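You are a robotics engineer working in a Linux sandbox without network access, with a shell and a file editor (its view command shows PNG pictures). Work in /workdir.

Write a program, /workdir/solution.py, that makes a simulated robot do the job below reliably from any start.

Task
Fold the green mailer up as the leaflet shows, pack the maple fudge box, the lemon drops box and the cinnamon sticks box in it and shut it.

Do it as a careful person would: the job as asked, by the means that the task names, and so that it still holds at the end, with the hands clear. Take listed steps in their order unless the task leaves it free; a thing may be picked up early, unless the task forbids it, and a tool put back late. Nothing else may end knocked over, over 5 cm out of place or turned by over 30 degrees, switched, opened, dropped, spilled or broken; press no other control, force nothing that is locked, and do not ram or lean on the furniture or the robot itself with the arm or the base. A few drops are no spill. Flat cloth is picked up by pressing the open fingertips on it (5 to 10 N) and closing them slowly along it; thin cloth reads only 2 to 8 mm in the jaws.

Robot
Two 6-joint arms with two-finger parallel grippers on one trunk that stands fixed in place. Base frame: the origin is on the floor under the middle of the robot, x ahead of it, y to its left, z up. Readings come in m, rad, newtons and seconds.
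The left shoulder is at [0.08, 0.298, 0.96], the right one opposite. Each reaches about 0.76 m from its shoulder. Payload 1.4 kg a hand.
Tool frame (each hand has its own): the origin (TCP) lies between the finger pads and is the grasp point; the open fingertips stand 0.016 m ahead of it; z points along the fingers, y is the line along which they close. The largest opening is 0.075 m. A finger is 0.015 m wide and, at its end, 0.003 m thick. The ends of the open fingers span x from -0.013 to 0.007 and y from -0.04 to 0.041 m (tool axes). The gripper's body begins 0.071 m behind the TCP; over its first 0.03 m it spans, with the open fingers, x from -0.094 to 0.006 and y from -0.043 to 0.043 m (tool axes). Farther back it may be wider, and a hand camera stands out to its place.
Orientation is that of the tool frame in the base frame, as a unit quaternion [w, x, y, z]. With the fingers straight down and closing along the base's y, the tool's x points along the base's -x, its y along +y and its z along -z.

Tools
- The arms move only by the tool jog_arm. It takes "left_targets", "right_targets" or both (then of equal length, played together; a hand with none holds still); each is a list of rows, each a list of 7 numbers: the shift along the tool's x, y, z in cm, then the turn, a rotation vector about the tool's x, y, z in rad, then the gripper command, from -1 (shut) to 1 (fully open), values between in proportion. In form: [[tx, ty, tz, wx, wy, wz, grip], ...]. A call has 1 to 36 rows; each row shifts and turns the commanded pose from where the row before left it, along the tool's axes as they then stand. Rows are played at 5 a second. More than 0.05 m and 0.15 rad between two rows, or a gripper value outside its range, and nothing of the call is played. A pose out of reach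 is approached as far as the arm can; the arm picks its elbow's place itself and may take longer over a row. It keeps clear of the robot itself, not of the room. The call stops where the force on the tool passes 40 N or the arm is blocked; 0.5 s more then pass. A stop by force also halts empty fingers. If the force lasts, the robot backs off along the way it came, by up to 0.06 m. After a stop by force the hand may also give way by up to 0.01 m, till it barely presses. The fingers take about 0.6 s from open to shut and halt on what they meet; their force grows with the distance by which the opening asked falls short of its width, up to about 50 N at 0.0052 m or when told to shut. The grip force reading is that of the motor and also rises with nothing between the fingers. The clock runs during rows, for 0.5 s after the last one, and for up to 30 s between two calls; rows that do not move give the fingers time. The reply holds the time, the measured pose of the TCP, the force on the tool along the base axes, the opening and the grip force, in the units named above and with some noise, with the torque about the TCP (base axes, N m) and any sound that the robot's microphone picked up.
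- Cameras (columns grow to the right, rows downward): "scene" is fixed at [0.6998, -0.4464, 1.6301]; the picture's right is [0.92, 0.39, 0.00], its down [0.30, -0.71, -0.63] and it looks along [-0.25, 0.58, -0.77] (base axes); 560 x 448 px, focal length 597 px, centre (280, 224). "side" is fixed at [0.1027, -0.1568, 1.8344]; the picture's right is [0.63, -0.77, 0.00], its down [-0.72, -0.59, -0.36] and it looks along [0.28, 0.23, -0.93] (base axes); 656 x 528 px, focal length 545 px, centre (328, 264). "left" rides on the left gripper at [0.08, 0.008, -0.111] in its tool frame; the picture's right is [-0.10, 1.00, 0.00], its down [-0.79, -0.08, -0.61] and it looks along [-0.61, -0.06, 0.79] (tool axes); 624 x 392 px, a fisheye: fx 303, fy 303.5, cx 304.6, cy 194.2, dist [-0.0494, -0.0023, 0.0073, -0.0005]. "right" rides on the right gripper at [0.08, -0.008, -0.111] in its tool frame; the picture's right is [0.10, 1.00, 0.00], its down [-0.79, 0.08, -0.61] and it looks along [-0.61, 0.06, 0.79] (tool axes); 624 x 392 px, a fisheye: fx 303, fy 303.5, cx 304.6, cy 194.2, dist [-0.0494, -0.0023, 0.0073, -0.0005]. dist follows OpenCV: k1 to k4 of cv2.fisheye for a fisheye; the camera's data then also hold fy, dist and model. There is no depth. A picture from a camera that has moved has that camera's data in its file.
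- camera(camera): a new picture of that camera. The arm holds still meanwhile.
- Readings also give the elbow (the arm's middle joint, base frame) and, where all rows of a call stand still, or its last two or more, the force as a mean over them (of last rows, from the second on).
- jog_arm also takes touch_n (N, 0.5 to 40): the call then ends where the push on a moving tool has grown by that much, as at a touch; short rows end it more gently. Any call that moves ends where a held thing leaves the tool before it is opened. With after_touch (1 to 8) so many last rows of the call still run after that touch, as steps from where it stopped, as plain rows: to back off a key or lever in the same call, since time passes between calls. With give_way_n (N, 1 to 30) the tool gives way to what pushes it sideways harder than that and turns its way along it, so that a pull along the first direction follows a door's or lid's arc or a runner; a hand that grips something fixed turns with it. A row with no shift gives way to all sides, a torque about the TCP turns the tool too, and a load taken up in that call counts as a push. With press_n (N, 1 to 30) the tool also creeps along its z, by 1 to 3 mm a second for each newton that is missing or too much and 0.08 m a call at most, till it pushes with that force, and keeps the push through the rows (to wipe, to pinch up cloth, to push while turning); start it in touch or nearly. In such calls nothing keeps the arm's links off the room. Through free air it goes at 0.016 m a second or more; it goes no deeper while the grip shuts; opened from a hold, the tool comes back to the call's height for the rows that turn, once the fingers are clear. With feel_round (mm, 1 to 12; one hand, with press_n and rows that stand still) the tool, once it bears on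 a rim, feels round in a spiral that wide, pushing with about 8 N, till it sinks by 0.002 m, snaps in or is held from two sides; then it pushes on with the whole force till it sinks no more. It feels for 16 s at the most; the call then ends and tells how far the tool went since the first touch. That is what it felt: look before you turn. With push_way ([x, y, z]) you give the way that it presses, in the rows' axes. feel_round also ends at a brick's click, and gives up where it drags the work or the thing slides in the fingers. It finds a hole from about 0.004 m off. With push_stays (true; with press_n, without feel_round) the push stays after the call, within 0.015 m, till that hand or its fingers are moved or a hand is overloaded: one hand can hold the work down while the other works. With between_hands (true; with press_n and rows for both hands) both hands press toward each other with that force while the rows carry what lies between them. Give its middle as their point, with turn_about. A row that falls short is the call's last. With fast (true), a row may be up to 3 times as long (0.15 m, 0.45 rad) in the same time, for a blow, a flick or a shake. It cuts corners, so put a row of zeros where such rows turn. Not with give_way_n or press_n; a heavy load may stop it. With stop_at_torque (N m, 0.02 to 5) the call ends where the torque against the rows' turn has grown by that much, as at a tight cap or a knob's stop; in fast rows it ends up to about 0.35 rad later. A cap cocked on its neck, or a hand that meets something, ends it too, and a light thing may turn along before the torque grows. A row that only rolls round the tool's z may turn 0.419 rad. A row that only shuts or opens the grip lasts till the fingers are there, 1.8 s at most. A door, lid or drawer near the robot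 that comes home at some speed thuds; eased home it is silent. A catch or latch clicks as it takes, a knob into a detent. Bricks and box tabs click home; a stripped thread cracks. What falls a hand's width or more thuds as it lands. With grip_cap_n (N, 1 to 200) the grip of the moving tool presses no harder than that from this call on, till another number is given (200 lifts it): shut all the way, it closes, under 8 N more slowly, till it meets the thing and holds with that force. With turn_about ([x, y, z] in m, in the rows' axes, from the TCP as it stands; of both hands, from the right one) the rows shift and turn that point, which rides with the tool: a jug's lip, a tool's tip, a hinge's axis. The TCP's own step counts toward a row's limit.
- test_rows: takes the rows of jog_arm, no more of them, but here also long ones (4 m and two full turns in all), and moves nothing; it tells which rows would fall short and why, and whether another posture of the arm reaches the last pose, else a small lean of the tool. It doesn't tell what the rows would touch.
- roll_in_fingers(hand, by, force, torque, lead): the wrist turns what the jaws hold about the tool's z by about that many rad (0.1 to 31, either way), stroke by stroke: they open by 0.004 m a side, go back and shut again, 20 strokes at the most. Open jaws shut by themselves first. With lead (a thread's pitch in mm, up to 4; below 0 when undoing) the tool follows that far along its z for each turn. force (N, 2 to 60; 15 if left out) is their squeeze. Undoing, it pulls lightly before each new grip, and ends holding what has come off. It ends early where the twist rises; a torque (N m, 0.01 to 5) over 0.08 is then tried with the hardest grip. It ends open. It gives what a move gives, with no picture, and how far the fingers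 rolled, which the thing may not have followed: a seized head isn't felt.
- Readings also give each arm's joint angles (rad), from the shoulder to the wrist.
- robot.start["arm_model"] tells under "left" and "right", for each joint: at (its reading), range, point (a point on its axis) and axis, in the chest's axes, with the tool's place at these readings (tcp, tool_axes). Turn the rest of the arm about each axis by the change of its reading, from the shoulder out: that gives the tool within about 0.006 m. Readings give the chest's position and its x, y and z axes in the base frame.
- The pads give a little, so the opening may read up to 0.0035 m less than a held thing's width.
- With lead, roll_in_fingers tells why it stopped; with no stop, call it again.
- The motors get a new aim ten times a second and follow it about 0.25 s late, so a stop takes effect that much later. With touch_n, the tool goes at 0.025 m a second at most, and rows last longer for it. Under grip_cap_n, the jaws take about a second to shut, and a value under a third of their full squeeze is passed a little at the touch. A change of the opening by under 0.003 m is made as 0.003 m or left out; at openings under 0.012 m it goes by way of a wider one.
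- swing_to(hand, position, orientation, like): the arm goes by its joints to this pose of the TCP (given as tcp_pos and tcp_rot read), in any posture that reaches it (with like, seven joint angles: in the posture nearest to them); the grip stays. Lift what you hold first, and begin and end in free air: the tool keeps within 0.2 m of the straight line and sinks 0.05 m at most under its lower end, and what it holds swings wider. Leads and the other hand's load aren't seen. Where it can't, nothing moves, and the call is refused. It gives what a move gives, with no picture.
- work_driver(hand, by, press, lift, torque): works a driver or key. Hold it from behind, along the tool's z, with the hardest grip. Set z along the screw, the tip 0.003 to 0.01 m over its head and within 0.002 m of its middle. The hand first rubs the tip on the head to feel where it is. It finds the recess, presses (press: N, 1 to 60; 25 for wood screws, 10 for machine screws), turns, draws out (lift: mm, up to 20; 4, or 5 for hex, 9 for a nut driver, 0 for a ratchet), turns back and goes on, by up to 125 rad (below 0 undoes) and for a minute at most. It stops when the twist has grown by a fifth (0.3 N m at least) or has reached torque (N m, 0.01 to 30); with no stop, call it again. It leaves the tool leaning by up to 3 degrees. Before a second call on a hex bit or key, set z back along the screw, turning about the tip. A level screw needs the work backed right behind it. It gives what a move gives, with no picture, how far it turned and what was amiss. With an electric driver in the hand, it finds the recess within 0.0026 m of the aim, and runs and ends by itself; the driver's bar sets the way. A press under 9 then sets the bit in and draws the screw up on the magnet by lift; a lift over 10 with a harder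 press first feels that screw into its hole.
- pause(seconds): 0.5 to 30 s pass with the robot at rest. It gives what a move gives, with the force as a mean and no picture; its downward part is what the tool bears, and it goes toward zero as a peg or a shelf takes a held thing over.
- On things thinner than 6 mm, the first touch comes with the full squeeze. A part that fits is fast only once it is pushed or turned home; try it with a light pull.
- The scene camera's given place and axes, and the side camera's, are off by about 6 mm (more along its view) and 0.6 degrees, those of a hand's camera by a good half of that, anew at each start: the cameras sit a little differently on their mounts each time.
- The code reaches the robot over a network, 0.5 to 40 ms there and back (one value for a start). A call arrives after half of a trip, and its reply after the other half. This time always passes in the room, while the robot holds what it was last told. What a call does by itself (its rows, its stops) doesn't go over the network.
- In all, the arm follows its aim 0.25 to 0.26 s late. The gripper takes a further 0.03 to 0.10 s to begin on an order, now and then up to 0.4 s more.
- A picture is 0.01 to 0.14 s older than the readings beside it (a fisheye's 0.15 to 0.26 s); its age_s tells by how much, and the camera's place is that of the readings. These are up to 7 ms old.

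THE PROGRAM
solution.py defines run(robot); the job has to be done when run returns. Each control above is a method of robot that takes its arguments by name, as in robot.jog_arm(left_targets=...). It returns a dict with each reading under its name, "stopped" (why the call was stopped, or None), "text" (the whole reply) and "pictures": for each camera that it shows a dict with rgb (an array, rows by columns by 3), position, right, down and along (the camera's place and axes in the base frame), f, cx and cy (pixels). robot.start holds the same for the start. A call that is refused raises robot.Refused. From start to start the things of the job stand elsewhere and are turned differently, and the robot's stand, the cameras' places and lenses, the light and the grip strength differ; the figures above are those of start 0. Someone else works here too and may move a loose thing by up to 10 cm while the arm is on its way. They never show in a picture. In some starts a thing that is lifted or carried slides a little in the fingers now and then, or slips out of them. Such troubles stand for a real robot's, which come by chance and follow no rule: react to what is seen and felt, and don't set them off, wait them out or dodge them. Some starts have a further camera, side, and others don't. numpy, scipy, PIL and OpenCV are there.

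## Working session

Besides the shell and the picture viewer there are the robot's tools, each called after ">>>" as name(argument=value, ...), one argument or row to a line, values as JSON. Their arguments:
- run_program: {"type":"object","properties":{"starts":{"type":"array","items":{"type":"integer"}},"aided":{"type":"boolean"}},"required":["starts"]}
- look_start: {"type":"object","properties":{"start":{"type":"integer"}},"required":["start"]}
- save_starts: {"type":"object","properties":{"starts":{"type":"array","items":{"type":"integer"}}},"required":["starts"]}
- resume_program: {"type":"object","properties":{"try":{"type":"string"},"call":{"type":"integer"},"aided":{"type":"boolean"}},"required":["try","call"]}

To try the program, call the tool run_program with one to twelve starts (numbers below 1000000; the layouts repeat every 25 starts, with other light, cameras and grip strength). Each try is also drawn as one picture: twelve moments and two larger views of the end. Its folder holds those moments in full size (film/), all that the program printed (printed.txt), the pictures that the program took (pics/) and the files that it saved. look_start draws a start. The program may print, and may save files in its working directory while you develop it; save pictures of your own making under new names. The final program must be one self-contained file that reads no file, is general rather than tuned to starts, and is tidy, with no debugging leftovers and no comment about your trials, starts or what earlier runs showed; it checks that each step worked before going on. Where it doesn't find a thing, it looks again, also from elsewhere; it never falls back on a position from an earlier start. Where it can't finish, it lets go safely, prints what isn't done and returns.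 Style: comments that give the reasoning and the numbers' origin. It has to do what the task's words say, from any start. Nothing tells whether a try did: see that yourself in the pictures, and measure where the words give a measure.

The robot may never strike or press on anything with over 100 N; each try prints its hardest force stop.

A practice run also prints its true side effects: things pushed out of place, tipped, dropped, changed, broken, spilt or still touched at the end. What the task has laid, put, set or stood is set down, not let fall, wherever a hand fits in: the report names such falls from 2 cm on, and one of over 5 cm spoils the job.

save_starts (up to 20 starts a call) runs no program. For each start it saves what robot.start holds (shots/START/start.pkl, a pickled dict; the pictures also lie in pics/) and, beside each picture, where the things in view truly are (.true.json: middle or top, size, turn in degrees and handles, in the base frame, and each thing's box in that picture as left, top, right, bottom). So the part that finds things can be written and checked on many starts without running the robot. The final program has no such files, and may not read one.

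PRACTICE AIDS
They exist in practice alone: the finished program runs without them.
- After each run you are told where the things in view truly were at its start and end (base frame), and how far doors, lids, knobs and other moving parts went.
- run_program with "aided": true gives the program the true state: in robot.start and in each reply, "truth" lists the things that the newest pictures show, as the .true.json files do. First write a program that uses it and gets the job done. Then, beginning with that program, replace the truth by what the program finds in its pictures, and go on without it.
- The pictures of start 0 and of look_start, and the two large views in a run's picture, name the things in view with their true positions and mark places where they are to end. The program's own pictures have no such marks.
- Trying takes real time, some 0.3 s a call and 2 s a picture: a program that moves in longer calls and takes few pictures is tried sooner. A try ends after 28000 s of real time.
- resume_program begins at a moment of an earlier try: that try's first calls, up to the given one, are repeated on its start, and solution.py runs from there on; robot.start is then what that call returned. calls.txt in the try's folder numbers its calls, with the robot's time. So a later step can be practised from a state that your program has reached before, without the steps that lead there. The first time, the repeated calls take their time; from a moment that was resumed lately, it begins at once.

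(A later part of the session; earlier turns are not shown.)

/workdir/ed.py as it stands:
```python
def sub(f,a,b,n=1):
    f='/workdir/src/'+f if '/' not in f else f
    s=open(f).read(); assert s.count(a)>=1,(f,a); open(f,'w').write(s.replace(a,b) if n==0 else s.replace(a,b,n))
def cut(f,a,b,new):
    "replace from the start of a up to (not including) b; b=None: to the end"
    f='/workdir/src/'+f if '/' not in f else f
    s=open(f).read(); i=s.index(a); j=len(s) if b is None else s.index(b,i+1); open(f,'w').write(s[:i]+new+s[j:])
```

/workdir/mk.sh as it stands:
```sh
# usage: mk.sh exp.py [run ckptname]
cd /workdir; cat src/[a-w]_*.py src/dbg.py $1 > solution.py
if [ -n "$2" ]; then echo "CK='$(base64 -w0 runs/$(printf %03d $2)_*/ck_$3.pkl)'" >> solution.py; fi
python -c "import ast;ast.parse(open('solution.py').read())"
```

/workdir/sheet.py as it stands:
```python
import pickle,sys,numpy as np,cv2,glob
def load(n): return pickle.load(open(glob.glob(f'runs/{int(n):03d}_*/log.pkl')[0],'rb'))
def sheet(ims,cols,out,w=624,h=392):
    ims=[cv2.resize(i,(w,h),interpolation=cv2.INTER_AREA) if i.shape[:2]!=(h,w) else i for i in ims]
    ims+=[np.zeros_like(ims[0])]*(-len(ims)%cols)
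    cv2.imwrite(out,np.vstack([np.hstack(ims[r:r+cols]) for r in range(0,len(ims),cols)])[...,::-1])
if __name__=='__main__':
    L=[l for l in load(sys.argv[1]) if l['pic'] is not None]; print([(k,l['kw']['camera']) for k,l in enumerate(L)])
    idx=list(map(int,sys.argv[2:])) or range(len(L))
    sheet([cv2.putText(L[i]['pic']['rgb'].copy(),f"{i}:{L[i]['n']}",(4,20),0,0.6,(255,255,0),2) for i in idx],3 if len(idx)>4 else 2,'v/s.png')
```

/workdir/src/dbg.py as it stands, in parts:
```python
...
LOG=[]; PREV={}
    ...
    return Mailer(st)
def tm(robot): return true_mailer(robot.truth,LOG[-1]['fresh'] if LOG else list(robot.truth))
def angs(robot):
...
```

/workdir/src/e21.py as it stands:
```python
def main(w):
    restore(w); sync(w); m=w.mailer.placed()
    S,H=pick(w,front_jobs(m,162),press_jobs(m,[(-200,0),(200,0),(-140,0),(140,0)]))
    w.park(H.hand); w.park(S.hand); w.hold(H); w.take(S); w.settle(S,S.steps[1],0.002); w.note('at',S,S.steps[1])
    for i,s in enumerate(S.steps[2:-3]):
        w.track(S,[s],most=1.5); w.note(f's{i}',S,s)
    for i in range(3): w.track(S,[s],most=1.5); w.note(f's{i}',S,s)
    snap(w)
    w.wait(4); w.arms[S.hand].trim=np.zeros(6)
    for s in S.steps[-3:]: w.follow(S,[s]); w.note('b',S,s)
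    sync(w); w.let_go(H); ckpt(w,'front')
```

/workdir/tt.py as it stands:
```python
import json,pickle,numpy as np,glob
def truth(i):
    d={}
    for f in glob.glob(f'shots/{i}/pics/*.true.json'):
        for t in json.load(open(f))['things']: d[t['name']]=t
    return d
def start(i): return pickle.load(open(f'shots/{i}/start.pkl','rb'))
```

>>> resume_program(
  try="032_start8",
  call=79,
  aided=true,
)

```text
start 8: the program ran to its end; ended at 185 s after 36 calls; force stops 0; side effects: none; picture: runs/034_start8/film.png
truly, at the start (base frame, m): green mailer middle [0.401, 0.186, 0.751], turned -44.0 degrees; maple fudge box middle [0.581, -0.098, 0.774], turned -45.0 degrees; green mailer inside top [0.404, 0.189, 0.753], turned -44.0 degrees; lemon drops box middle [0.643, -0.035, 0.774], turned -45.0 degrees; cinnamon sticks box middle [0.706, 0.027, 0.774], turned -45.0 degrees; green mailer left outer wall middle [0.308, 0.275, 0.751], turned to -0.0 degrees (shut 90.0, open 0.0); green mailer left front ear middle [0.255, 0.2, 0.751], turned to -0.0 degrees (shut 90.0, open 0.0); green mailer left wall top middle [0.279, 0.302, 0.751], turned to 0.0 degrees (shut 90.0, open 0.0); green mailer left inner wall middle [0.252, 0.328, 0.751], turned to 0.0 degrees (shut 90.0, open 0.0); green mailer left back ear middle [0.38, 0.331, 0.751], turned to 0.0 degrees (shut 90.0, open 0.0); green mailer front wall middle [0.338, 0.12, 0.751], turned to 0.0 degrees (shut 90.0, open 0.0); green mailer back wall middle [0.465, 0.253, 0.751], turned to -0.0 degrees (shut 90.0, open 0.0); green mailer right front ear middle [0.422, 0.041, 0.751], turned to -0.0 degrees (shut 90.0, open 0.0); green mailer left lid wing middle [0.448, 0.393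, 0.751], turned to 0.0 degrees (shut 90.0, open 0.0); green mailer right outer wall middle [0.495, 0.097, 0.751], turned to -0.0 degrees (shut 90.0, open 0.0); green mailer lid middle [0.527, 0.318, 0.751], turned to -0.0 degrees (shut 90.0, open 0.0)
truly, at the end (base frame, m): green mailer middle [0.352, 0.187, 0.752], turned -89.0 degrees; maple fudge box middle [0.581, -0.098, 0.774], turned -45.0 degrees; green mailer inside top [0.356, 0.187, 0.753], turned -89.0 degrees; lemon drops box middle [0.643, -0.035, 0.774], turned -45.0 degrees; cinnamon sticks box middle [0.706, 0.027, 0.774], turned -45.0 degrees; green mailer left inner wall middle [0.348, 0.393, 0.752], turned to 0.3 degrees (shut 90.0, open 0.0); green mailer left wall top middle [0.349, 0.355, 0.752], turned to -0.3 degrees (shut 90.0, open 0.0); green mailer right front ear middle [0.268, 0.07, 0.768], turned to -1.4 degrees (shut 90.0, open 0.0); green mailer left front ear middle [0.264, 0.3, 0.769], turned to -0.4 degrees (shut 90.0, open 0.0); green mailer left outer wall middle [0.35, 0.316, 0.752], turned to 0.0 degrees (shut 90.0, open 0.0); green mailer front wall middle [0.265, 0.185, 0.769], turned to 30.2 degrees (shut 90.0, open 0.0); green mailer right outer wall middle [0.355, 0.058, 0.752], turned to 0.0 degrees (shut 90.0, open 0.0); green mailer right wall top middle [0.356, 0.019, 0.752], turned to -0.1 degrees (shut 90.0, open 0.0); green mailer right inner wall middle [0.356, -0.019, 0.752], turned to -0.0 degrees (shut 90.0, open 0.0); green mailer left back ear middle [0.44, 0.304, 0.752], turned to 0.8 degrees (shut 90.0, open 0.0); green mailer right back ear middle [0.445, 0.073, 0.752], turned to 0.3 degrees (shut 90.0, open 0.0)
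truly, parts that move: green mailer left outer wall turns from 90 (shut) to 0 (open) degrees: -0 at the start, -0 to 0.8 on the way, 0 at the end; green mailer left front ear turns from 90 (shut) to 0 (open) degrees: -0 at the start, -0.4 to -0 on the way, -0.4 at the end; green mailer left wall top turns from 90 (shut) to 0 (open) degrees: 0 at the start, -0.3 to 0 on the way, -0.3 at the end; green mailer left inner wall turns from 90 (shut) to 0 (open) degrees: 0 at the start, 0 to 0.4 on the way, 0.3 at the end; green mailer left back ear turns from 90 (shut) to 0 (open) degrees: 0 at the start, 0 to 0.8 on the way, 0.8 at the end; green mailer front wall turns from 90 (shut) to 0 (open) degrees: 0 at the start, 0 to 126.6 on the way, 30.2 at the end; green mailer back wall turns from 90 (shut) to 0 (open) degrees: -0 at the start, -0 to 7.5 on the way, -0 at the end; green mailer right front ear turns from 90 (shut) to 0 (open) degrees: -0 at the start, -2.4 to -0 on the way, -1.4 at the end
pick 10.3 [109, 115] ('right', array([-0.49, 0.44, -0.75]), array([0.65, -0.4, -0.65]), array([55, -86])) ('left', array([0, 0, -1]), array([0.71, -0.71, 0]), array([-200, 0]))
91 at: off [-6 8 9] F [1 0 8] Ft [-3 0 -6] front=11 moved [0 0 -15] 
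96 s0: off [11 -5 -8] F [-1 0 -3] front=30 moved [0 0 -15] 
98 s1: off [4 -2 -4] F [3 -4 1]  moved [0 0 -15] 
100 s2: off [0 0 -1] F [4 -4 1]  moved [0 0 -15] 
102 s3: off [2 1 -1] F [3 -5 2]  moved [0 0 -15] 
103 s4: off [1 -1 -1] F [4 -6 1] Ft [-2 4 0]  moved [0 0 -15] 
104 s5: off [-1 -1 1] F [3 -5 1] Ft [-1 3 0]  moved [0 0 -15] 
105 s6: off [2 1 -2] F [4 -6 3]  moved [0 0 -15] 
106 s7: off [0 -2 -2] F [3 -6 2]  moved [0 0 -15] 
107 s0: off [-2 3 2] F [1 -2 0]  moved [0 0 -15] 
108 s1: off [-4 2 2] F [-2 2 -2]  moved [0 0 -15] 
109 s2: off [-3 3 3] F [-3 4 -3]  moved [0 0 -15] 
112 b: off [-3 3 3] F [-4 6 -2]  moved [0 0 -15] 
113 b: off [-1 1 1] F [-3 6 -2]  moved [0 0 -15] 
114 b: off [-4 1 2] F [-3 5 -2]  moved [0 0 -15] 
CKPT front call 115
```

```bash
cd /workdir; python - <<'EOF'
from ed import *
sub('dbg.py',"LOG[-1]['fresh'] if LOG else list(robot.truth))","LOG[-1]['fresh'] if LOG else [t['name'] for t in robot.start.get('truth') or []])")
EOF
sh mk.sh src/e21.py 32 front
```

```text
(no output)
```

>>> resume_program(
  try="032_start8",
  call=79,
  aided=true,
)

```text
start 8: the program ran to its end; ended at 185 s after 35 calls; force stops 0; side effects: none; picture: runs/035_start8/film.png
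truly, at the start (base frame, m): green mailer middle [0.401, 0.186, 0.751], turned -44.0 degrees; maple fudge box middle [0.581, -0.098, 0.774], turned -45.0 degrees; green mailer inside top [0.404, 0.189, 0.753], turned -44.0 degrees; lemon drops box middle [0.643, -0.035, 0.774], turned -45.0 degrees; cinnamon sticks box middle [0.706, 0.027, 0.774], turned -45.0 degrees; green mailer left outer wall middle [0.308, 0.275, 0.751], turned to -0.0 degrees (shut 90.0, open 0.0); green mailer left front ear middle [0.255, 0.2, 0.751], turned to -0.0 degrees (shut 90.0, open 0.0); green mailer left wall top middle [0.279, 0.302, 0.751], turned to 0.0 degrees (shut 90.0, open 0.0); green mailer left inner wall middle [0.252, 0.328, 0.751], turned to 0.0 degrees (shut 90.0, open 0.0); green mailer left back ear middle [0.38, 0.331, 0.751], turned to 0.0 degrees (shut 90.0, open 0.0); green mailer front wall middle [0.338, 0.12, 0.751], turned to 0.0 degrees (shut 90.0, open 0.0); green mailer back wall middle [0.465, 0.253, 0.751], turned to -0.0 degrees (shut 90.0, open 0.0); green mailer right front ear middle [0.422, 0.041, 0.751], turned to -0.0 degrees (shut 90.0, open 0.0); green mailer left lid wing middle [0.448, 0.393, 0.751], turned to 0.0 degrees (shut 90.0, open 0.0); green mailer right outer wall middle [0.495, 0.097, 0.751], turned to -0.0 degrees (shut 90.0, open 0.0); green mailer lid middle [0.527, 0.318, 0.751], turned to -0.0 degrees (shut 90.0, open 0.0)
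truly, at the end (base frame, m): green mailer middle [0.352, 0.187, 0.752], turned -89.0 degrees; maple fudge box middle [0.581, -0.098, 0.774], turned -45.0 degrees; green mailer inside top [0.356, 0.187, 0.753], turned -89.0 degrees; lemon drops box middle [0.643, -0.035, 0.774], turned -45.0 degrees; cinnamon sticks box middle [0.706, 0.027, 0.774], turned -45.0 degrees; green mailer left inner wall middle [0.348, 0.393, 0.752], turned to 0.2 degrees (shut 90.0, open 0.0); green mailer left wall top middle [0.349, 0.355, 0.752], turned to -0.3 degrees (shut 90.0, open 0.0); green mailer left outer wall middle [0.349, 0.316, 0.752], turned to 0.0 degrees (shut 90.0, open 0.0); green mailer right front ear middle [0.267, 0.07, 0.766], turned to -0.2 degrees (shut 90.0, open 0.0); green mailer front wall middle [0.264, 0.185, 0.767], turned to 25.6 degrees (shut 90.0, open 0.0); green mailer left front ear middle [0.262, 0.3, 0.766], turned to -0.2 degrees (shut 90.0, open 0.0); green mailer left back ear middle [0.44, 0.304, 0.752], turned to 0.8 degrees (shut 90.0, open 0.0); green mailer right outer wall middle [0.355, 0.058, 0.752], turned to 0.1 degrees (shut 90.0, open 0.0); green mailer right wall top middle [0.355, 0.019, 0.752], turned to -0.1 degrees (shut 90.0, open 0.0); green mailer right inner wall middle [0.356, -0.019, 0.752], turned to -0.0 degrees (shut 90.0, open 0.0); green mailer left lid wing middle [0.532, 0.299, 0.752], turned to 0.7 degrees (shut 90.0, open 0.0)
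truly, parts that move: green mailer left outer wall turns from 90 (shut) to 0 (open) degrees: -0 at the start, -0.1 to -0 on the way, 0 at the end; green mailer left front ear turns from 90 (shut) to 0 (open) degrees: -0 at the start, -0.4 to -0 on the way, -0.2 at the end; green mailer left wall top turns from 90 (shut) to 0 (open) degrees: 0 at the start, -0.3 to 0 on the way, -0.3 at the end; green mailer left inner wall turns from 90 (shut) to 0 (open) degrees: 0 at the start, 0 to 0.3 on the way, 0.2 at the end; green mailer left back ear turns from 90 (shut) to 0 (open) degrees: 0 at the start, 0 to 0.8 on the way, 0.8 at the end; green mailer front wall turns from 90 (shut) to 0 (open) degrees: 0 at the start, 0 to 73.5 on the way, 25.6 at the end; green mailer back wall turns from 90 (shut) to 0 (open) degrees: -0 at the start, -0 to -0 on the way, -0 at the end; green mailer right front ear turns from 90 (shut) to 0 (open) degrees: -0 at the start, -0.2 to -0 on the way, -0.2 at the end
pick 9.1 [109, 115] ('right', array([-0.05, 0.16, -0.99]), array([1, 0.09, -0.03]), array([55, -86])) ('left', array([0, 0, -1]), array([0.71, -0.71, 0]), array([-200, 0]))
right hand  row 36 (row 36: the arm would meet the robot's body; short by 0.005 m and 0.017 rad)
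89 at: off [-1 -1 1] F [-2 -1 5] Ft [0 -1 -3] front=2 
94 s0: off [2 3 -2] F [3 -2 -3] Ft [-12 3 2] front=26 
96 s1: off [1 0 0] F [11 -5 -1] Ft [-21 7 3]  
98 s2: off [0 0 0] F [11 -6 -1] Ft [-27 10 4]  
99 s3: off [0 0 -1] F [10 -6 0] Ft [-30 12 4]  
100 s4: off [-1 1 0] F [11 -6 -1] Ft [-29 12 4]  
101 s5: off [2 2 1] F [8 -5 0] Ft [-36 16 5]  
103 s6: off [-1 -1 2] F [7 -5 2] Ft [-29 14 3]  
105 s7: off [-1 0 0] F [4 -3 1] Ft [-27 13 2]  
106 s0: off [-4 2 -1] F [-6 3 1] Ft [-20 9 2]  
107 s1: off [1 -1 -9] F [-12 6 -3] Ft [-29 14 4]  
108 s2: off [4 -2 -6] F [-1 -1 -4] Ft [-39 19 6]  
111 b: off [4 3 2] F [-12 7 0]  
112 b: off [3 3 0] F [-10 5 0]  
113 b: off [5 3 -2] F [-2 2 -3]  
CKPT front call 114
```

```bash
cd /workdir; python - <<'EOF'
from lib import *
L=load(35)
for l in L[3:16]:
    r=l['r']; print(l['n'],l['call'],r['right_tcp_pos'],r['right_joint angles'],r['right_contact_force'],l['truth']['green mailer front wall']['now'])
L=[l for l in L if l['pic'] is not None]
sheet([l['pic']['rgb'] for l in L],2,'v/s.png',624,440)
EOF
```

```text
83 jog_arm [0.2156, -0.4937, 1.0787] [-0.881, -0.305, 0.0, 1.714, 1.236, 1.593, 0.007] [1.4, -0.6, 0.5] 73.5
84 jog_arm [0.2456, 0.1386, 0.8186] [1.262, 0.927, 0.0, 1.129, 0.925, 1.726, -0.422] [-3.1, -9.0, 0.0] 47.3
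85 pause [0.246, 0.1403, 0.8192] [1.262, 0.927, 0.0, 1.126, 0.92, 1.726, -0.424] [-2.0, -8.7, 0.8] 48.2
86 camera [0.246, 0.1403, 0.8192] [1.262, 0.927, 0.0, 1.126, 0.92, 1.726, -0.424] [-2.0, -8.7, 0.8] 48.2
87 jog_arm [0.2596, 0.1466, 0.7845] [1.232, 0.997, 0.0, 1.131, 0.82, 1.698, -0.445] [-4.0, -7.6, 3.5] 21.4
88 jog_arm [0.257, 0.1477, 0.7772] [1.236, 1.012, 0.0, 1.131, 0.81, 1.693, -0.445] [-0.9, -2.5, 5.2] 7.3
89 jog_arm [0.2558, 0.1479, 0.775] [1.239, 1.014, 0.0, 1.14, 0.799, 1.695, -0.445] [-1.4, 1.5, 5.1] 2.5
90 jog_arm [0.2602, 0.1471, 0.7831] [1.23, 1.011, 0.0, 1.11, 0.836, 1.696, -0.45] [-1.3, -2.0, -0.6] 16.3
91 jog_arm [0.2617, 0.1432, 0.7869] [1.227, 1.007, 0.0, 1.105, 0.859, 1.7, -0.456] [-0.4, 0.4, -3.6] 21.3
92 jog_arm [0.2654, 0.1424, 0.8025] [1.223, 0.998, 0.0, 1.059, 0.922, 1.71, -0.463] [-1.0, 0.7, -2.8] 25.6
93 jog_arm [0.2685, 0.1433, 0.8169] [1.218, 0.979, 0.0, 1.035, 0.953, 1.71, -0.464] [-1.2, -0.5, -3.1] 25.6
94 jog_arm [0.2714, 0.1435, 0.8206] [1.213, 0.979, 0.0, 1.021, 0.965, 1.709, -0.466] [-1.8, -2.8, -2.7] 25.6
95 jog_arm [0.28, 0.1448, 0.8277] [1.196, 0.988, 0.0, 0.976, 0.995, 1.7, -0.485] [-4.4, -9.2, 0.3] 25.6
```

View /workdir/v/s.png

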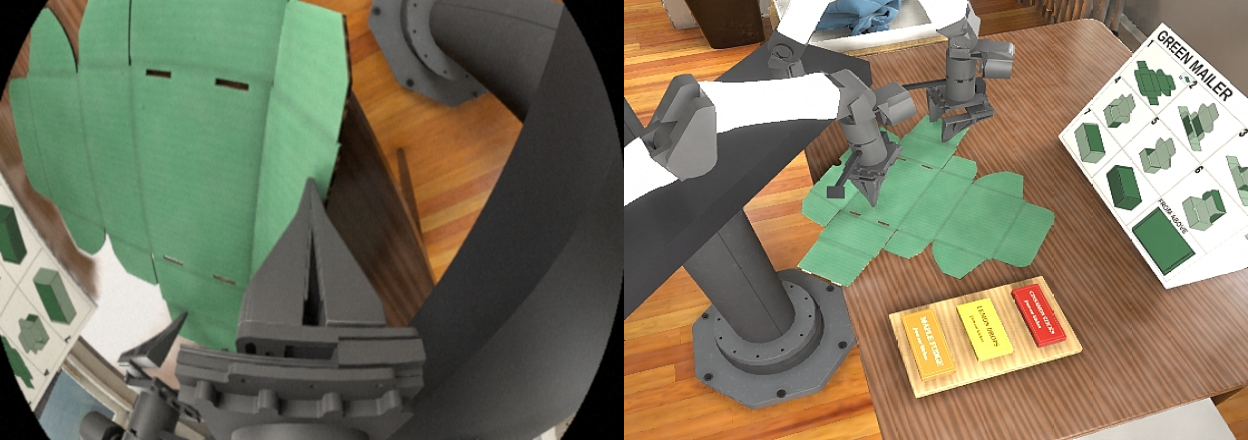

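```bash
cd /workdir; wc -l src/*.py *.py
```

```text
   102 src/a_arm.py
   147 src/b_move.py
    41 src/c_shape.py
   110 src/d_mailer.py
   110 src/dbg.py
    15 src/e12.py
    12 src/e13.py
    12 src/e14.py
    19 src/e15.py
    18 src/e16.py
    42 src/e17.py
    19 src/e18.py
    28 src/e19.py
    17 src/e20.py
    11 src/e21.py
   277 src/e_plan.py
   299 src/f_see.py
   200 src/g_act.py
   132 src/h_jobs.py
    16 cam.py
     7 ed.py
    14 feas.py
    23 lib.py
    10 sheet.py
  1430 solution.py
     8 t1.py
     7 tt.py
  3126 total
```

```bash
cd /workdir; cat src/a_arm.py src/b_move.py src/c_shape.py
```

```text
import itertools
import time

import cv2
import numpy as np
from scipy.ndimage import gaussian_filter, map_coordinates
from scipy.spatial.distance import cdist
from scipy.spatial.transform import Rotation

X, Y, Z = np.eye(3)
HANDS = ('left', 'right')
DEG = np.pi / 180


class Failed(Exception):
    """A step that could not be done."""


def turn(v):
    return cv2.Rodrigues(np.asarray(v, float))[0]


def turn_of(R):
    return Rotation.from_matrix(R).as_rotvec()


def unit(v):
    v = np.asarray(v, float)
    return v / np.linalg.norm(v, axis=-1, keepdims=True)


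def dot(a, b):
    return (a * b).sum(-1)


def other(hand):
    return 'left' if hand == 'right' else 'right'


# ---------------------------------------------------------------- the arms
# Link lengths (m) and joint ranges (rad) are those of robot.start["arm_model"].
# Joints here: azimuth, shoulder, elbow, wrist pitch, wrist lean, roll.
BASE = {'left': np.array([0.06, 0.3, 0.96]), 'right': np.array([0.06, -0.3, 0.96])}
SHOULDER, UPPER, FORE, BEND, WRIST = 0.02, 0.264, 0.2522, 0.24, 0.074
TCP_OFF = np.array([0.044, 0, 0.1663])
Q_LOW = np.array([-2.58, -1.535, 0.30, -1.535, -1.535, -2.059])
Q_HIGH = np.array([2.58, 2.059, 3.054, 1.535, 1.535, 2.059])


def forward(hand, q):
    """TCP, tool axes, and each joint's place and axis, for any stack of joint vectors."""
    q = np.asarray(q, float)
    az, sh, el, pitch, lean, roll = (q[..., i, None] for i in range(6))
    out = np.cos(az) * X + np.sin(az) * Y
    across = np.cos(az) * Y - np.sin(az) * X

    def link(a):
        return np.sin(a) * out + np.cos(a) * Z
    p0 = BASE[hand] + 0 * out
    p1 = p0 + SHOULDER * out
    p2 = p1 + UPPER * link(sh)
    p3 = p2 + FORE * link(sh + el - BEND)
    d, hinge = link(sh + el + pitch), link(sh + el + pitch - np.pi / 2)
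    p4 = p3 + WRIST * d
    z = np.cos(lean) * d + np.sin(lean) * across
    x = np.sin(roll) * np.cross(z, hinge) - np.cos(roll) * hinge
    R = np.stack([x, np.cross(z, x), z], -1)
    return (p4 + R @ TCP_OFF, R, np.stack([p0, p1, p2, p3, p4, p4], -2),
            np.stack([Z + 0 * out, across, across, across, hinge, -z], -2))


def inverse(hand, p, R):
    """Joint vectors for tool poses; out of reach, the elbow falls below its range."""
    x, z = R[..., 0], R[..., 2]
    w = p - R @ TCP_OFF - BASE[hand]
    az = np.arctan2(w[..., 1], w[..., 0])
    out = np.stack([np.cos(az), np.sin(az), 0 * az], -1)
    lean = np.arcsin(np.clip(dot(z, np.cross(Z, out)), -1, 1))
    total = np.arctan2(dot(z, out), z[..., 2]) % (2 * np.pi)
    hinge = np.sin(total)[..., None] * Z - np.cos(total)[..., None] * out
    roll = np.arctan2(dot(x, np.cross(z, hinge)), -dot(x, hinge))
    r = dot(w, out) - WRIST * np.sin(total) - SHOULDER
    h = w[..., 2] - WRIST * np.cos(total)
    bend = np.arccos(np.clip((r * r + h * h - UPPER ** 2 - FORE ** 2) / (2 * UPPER * FORE), -1, 1))
    sh = np.arctan2(r, h) - np.arctan2(FORE * np.sin(bend), UPPER + FORE * np.cos(bend))
    return np.stack([az, sh, bend + BEND, total - sh - bend - BEND, lean, roll], -1)


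def jacobian(hand, q):
    p, _, at, axes = forward(hand, q)
    return np.vstack([np.cross(axes, p - at).T, axes.T])


def joint_room(q):
    return np.minimum(q - Q_LOW, Q_HIGH - q).min(-1)


def tool_axes(along, close):
    """Tool orientation with the fingers along one direction, closing nearest to another."""
    z = unit(along)
    y = unit(close - dot(z, close)[..., None] * z)
    return np.stack([np.cross(y, z), y, z], -1)


# ------------------------------------------------------------------ motion
# Each joint stops short of its aim by a dead band (friction over stiffness), so the
# aim is led by that much in the way the joint moves. A wanted push F is asked for as
# the joint deflection J'F / stiffness, which presses without dragging the tip along.
DEAD_BAND = np.array([7.5, 4, 9.6, 11.5, 12, 11.4]) / 1000    # measured by moving to and fro; it grows
DEAD_BAND_RISE = np.array([0, 53, 20, 66, 200, 0]) / 1000    # by this for each metre of the hand's lever on a joint
PLAY = np.array([2, 0, 0, 6, 6, 9]) / 1000    # a link trails its motor by this much more
SAG = np.array([0, 0.002, 0.005, 0, 0, 0])
STIFFNESS = np.array([80, 80, 80, 10, 10, 10.])
TRIM = np.array([3, 4, 3, 1.8, 1.5, 1.0]) / STIFFNESS    # torques for about 8 N at the fingertips
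FULL_OPEN = 0.075
NO_FORCE = np.zeros(6)    # force, and torque about the TCP


def between(a, b, step, angle, least=1):
    """Poses after a, up to b, along the straight line."""
    w = turn_of(a[1].T @ b[1])
    n = int(max(least, np.ceil(np.linalg.norm(b[0] - a[0]) / step), np.ceil(np.linalg.norm(w) / angle)))
    return [(a[0] + (b[0] - a[0]) * k / n, a[1] @ turn(w * k / n)) for k in range(1, n + 1)]


def camera_pose(picture):
    axes = np.array([picture[k] for k in ('right', 'down', 'along')]).T
    return np.array(picture['position']), Rotation.from_matrix(axes).as_matrix()


class Arm:
    """What one arm was last told, and what it was meant to do by that."""

    def __init__(self, hand, reading):
        self.hand, self.opening = hand, FULL_OPEN
        self.lost = False    # a row fell short, so the robot's commanded pose may not be the one sent
        self.error = np.zeros(6)    # true joint angles less those read
        self.read(reading)
        self.restart()
        if hand in reading.get('pictures', ()):
            (p, R), (eye, axes) = self.pose_read, camera_pose(reading['pictures'][hand])
            self.seat = R.T @ (eye - p), R.T @ axes    # of the hand's camera

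    def read(self, reading):
        w, x, y, z = reading[self.hand + '_tcp_rot']
        self.pose_read = (np.array(reading[self.hand + '_tcp_pos']), Rotation.from_quat([x, y, z, w]).as_matrix())
        self.q_read = inverse(self.hand, *self.pose_read)
        self.width = reading[self.hand + '_grip_width']
        self.load = np.array(reading[self.hand + '_contact_force'])

    def restart(self):
        """At the start and after a stop, the robot counts rows from where the tool stands."""
        self.sent, self.aim = self.pose_read, self.q_read
        self.lead, self.trim, self.force = np.zeros(6), np.zeros(6), NO_FORCE
        self.wanted = self.pose()

    def slack(self):
        return PLAY * self.lead

    def joints(self):
        return self.q_read + self.error - self.slack()

    def pose(self):
        return forward(self.hand, self.joints())[:2]

    def correct(self, gain=0.8, most=1.0):
        """Adds what the joints fell short by to their aim: called often, this stiffens the arm up to a limit."""
        miss = inverse(self.hand, *self.wanted) - self.joints()
        miss[np.abs(miss) < [0.001, 0.001, 0.0015, 0.003, 0.003, 0.006]] = 0    # under 0.5 mm at the fingertips
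        self.trim = np.clip(self.trim + gain * miss, -most * TRIM, most * TRIM)
        self.lead += 0.5 * np.abs(np.sign(miss)) * (np.sign(miss) - self.lead)    # half the way only, so as not to overshoot

    def rows(self, p, R, opening, force):
        """The jog rows that bring the tool to a true pose, pushing with a force."""
        q = inverse(self.hand, p, R) - self.error
        aim = q + jacobian(self.hand, q).T @ force / STIFFNESS
        _, axes, at, about = forward(self.hand, q)
        band = DEAD_BAND + DEAD_BAND_RISE * np.abs(np.cross(about, at[4] + 0.04 * axes[:, 2] - at)[:, 2])
        self.lead = np.clip(self.lead + 3 * (aim - self.aim) / band, -1, 1)
        self.aim, self.wanted, self.opening, self.force = aim, (p, R), opening, force
        goal = forward(self.hand, np.clip(aim + self.trim + band * self.lead + self.slack() - SAG, Q_LOW, Q_HIGH))[:2]
        rows = []
        for p1, R1 in between(self.sent, goal, 0.049, 0.149):
            p0, R0 = self.sent
            rows.append([*(100 * R0.T @ (p1 - p0)).tolist(), *turn_of(R0.T @ R1).tolist(),
                         float(np.clip(2 * opening / FULL_OPEN - 1, -1, 1))])
            self.sent = p1, R1
        return rows

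    def line(self, p=None, R=None, opening=None, force=NO_FORCE, step=0.03, least=1, start=None):
        """Waypoints along a straight line, with the force changing evenly."""
        p0, R0, open0, f0 = start or (*self.wanted, self.opening, self.force)
        poses = between((p0, R0), (p0 if p is None else p, R0 if R is None else R), step, 0.1, least)
        return [(*pose, open0 if opening is None else opening, f0 + (force - f0) * (k + 1) / len(poses))
                for k, pose in enumerate(poses)]


class Body:
    def __init__(self, robot):
        self.robot, self.reply = robot, robot.start
        self.arms = {hand: Arm(hand, robot.start) for hand in HANDS}

    def call(self, control, **arguments):
        self.reply = getattr(self.robot, control)(**arguments)
        for arm in self.arms.values():
            arm.read(self.reply)
        return self.reply

    def wait(self, seconds):
        self.call('pause', seconds=seconds)

    def play(self, paths, **options):
        """Plays waypoints of one or both hands; the shorter list waits at its end."""
        n = max(map(len, paths.values()))
        rows = {hand: [] for hand in paths}
        for k in range(n):
            new = {hand: self.arms[hand].rows(*path[min(k, len(path) - 1)]) for hand, path in paths.items()}
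            for hand, r in new.items():
                rows[hand] += r + [[0.0] * 6 + r[-1][6:]] * (max(map(len, new.values())) - len(r))
        for k in range(0, max(map(len, rows.values())), 36):
            self.call('jog_arm', **{hand + '_targets': r[k:k + 36] for hand, r in rows.items()}, **options)
            for hand in paths:
                self.arms[hand].lost |= any(key.startswith(hand + ' hand out of reach') for key in self.reply)
                for key in self.reply:
                    if key.startswith(hand + ' hand out of reach'): print(key[:10], key[58:], self.reply[key])
            if self.reply['stopped']:
                print('Stopped:', self.reply['stopped'])
                for hand in paths:
                    self.arms[hand].restart()
                return False
        return True

    def recover(self, hand):
        """Makes the commanded pose a known one again, by swinging to where the tool is."""
        arm = self.arms[hand]
        try:
            self.call('swing_to', hand=hand, position=self.reply[hand + '_tcp_pos'], orientation=self.reply[hand + '_tcp_rot'],
                      like=self.reply[hand + '_joint angles'])
        except self.robot.Refused as e:
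            print('refused', e)
            return
        arm.restart()
        arm.lost = False

    def move(self, hand, p=None, R=None, opening=None, force=NO_FORCE, step=0.03, least=1, **options):
        return self.play({hand: self.arms[hand].line(p, R, opening, np.asarray(force, float), step, least)}, **options)

    def picture(self, camera):
        return self.robot.camera(camera=camera)['pictures'][camera]


# ------------------------------------------------------- the robot's shape
# Measured on pictures that one hand took of the other (mm, tool axes). A finger is a
# fin: at each depth behind its tip it has a thickness and reaches that far to -x.
TIP = 0.016
FIN = np.array([[0, 2.5, -5], [5, 4, -9], [10, 5, -13], [20, 8, -23], [30, 11, -33], [40, 14, -43],
                [50, 17.5, -54], [60, 21, -70], [70, 25, -94], [85, 25, -94]])
FINGER = np.array([[x, y, 16 - depth] for depth, thick, back in FIN
                   for x in np.linspace(6, back, 2 + int(depth // 18)) for y in (0, thick)]) / 1000
FINGER_EDGES = np.array([[x, y, 16 - depth] for depth in np.arange(0, 70, 2.5)
                         for x in (6, np.interp(depth, FIN[:, 0], FIN[:, 2]))
                         for y in (0, np.interp(depth, FIN[:, 0], FIN[:, 1]))]) / 1000
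HAND_BALLS = np.array([[x, y, -84, 16] for x in (-8, -44, -80) for y in (-30, 0, 30)]
                      + [[-44, 0, z, 32] for z in (-115, -145, -175, -200)] + [[-78, 0, -118, 22]]
                      + [[15, 0, -100, 9], [35, 0, -103, 9], [55, 0, -105, 9], [84, 0, -114, 21]]) / 1000


def finger_points(p, R, opening):
    both = np.vstack([(FINGER + opening / 2 * Y) * [1, side, 1] for side in (1, -1)])
    return p[..., None, :] + both @ np.swapaxes(R, -1, -2)


def arm_balls(hand, q):
    """Balls that cover the hand's body, the wrist motors and the two long links."""
    p, R, at, axes = forward(hand, q)
    shoulder, elbow, wrist, roll = (at[..., i, :] for i in range(1, 5))
    across, hinge = axes[..., 3, :], axes[..., 4, :]
    balls = [(roll + 0.045 * hinge, 0.034), (roll + 0.072 * hinge, 0.036), (wrist + 0.05 * hinge, 0.036),
             (wrist + 0.012 * across, 0.038), (wrist - 0.012 * across, 0.038)]
    balls += [(elbow + k * (wrist - elbow), r) for k, r in ((0, 0.05), (0.2, 0.055), (0.4, 0.045), (0.6, 0.04), (0.8, 0.038))]
    balls += [(shoulder + k * (elbow - shoulder), 0.042) for k in (0.4, 0.7)]
    centres = np.concatenate([p[..., None, :] + HAND_BALLS[:, :3] @ np.swapaxes(R, -1, -2),
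                              np.stack([c for c, _ in balls], -2)], -2)
    return centres, np.r_[HAND_BALLS[:, 3], [r for _, r in balls]]


def box_gap(points, low, high):
    """Signed distance from points to a box along the axes."""
    d = np.maximum(low - points, points - high)
    return np.linalg.norm(np.maximum(d, 0), axis=-1) + np.minimum(d.max(-1), 0)
```

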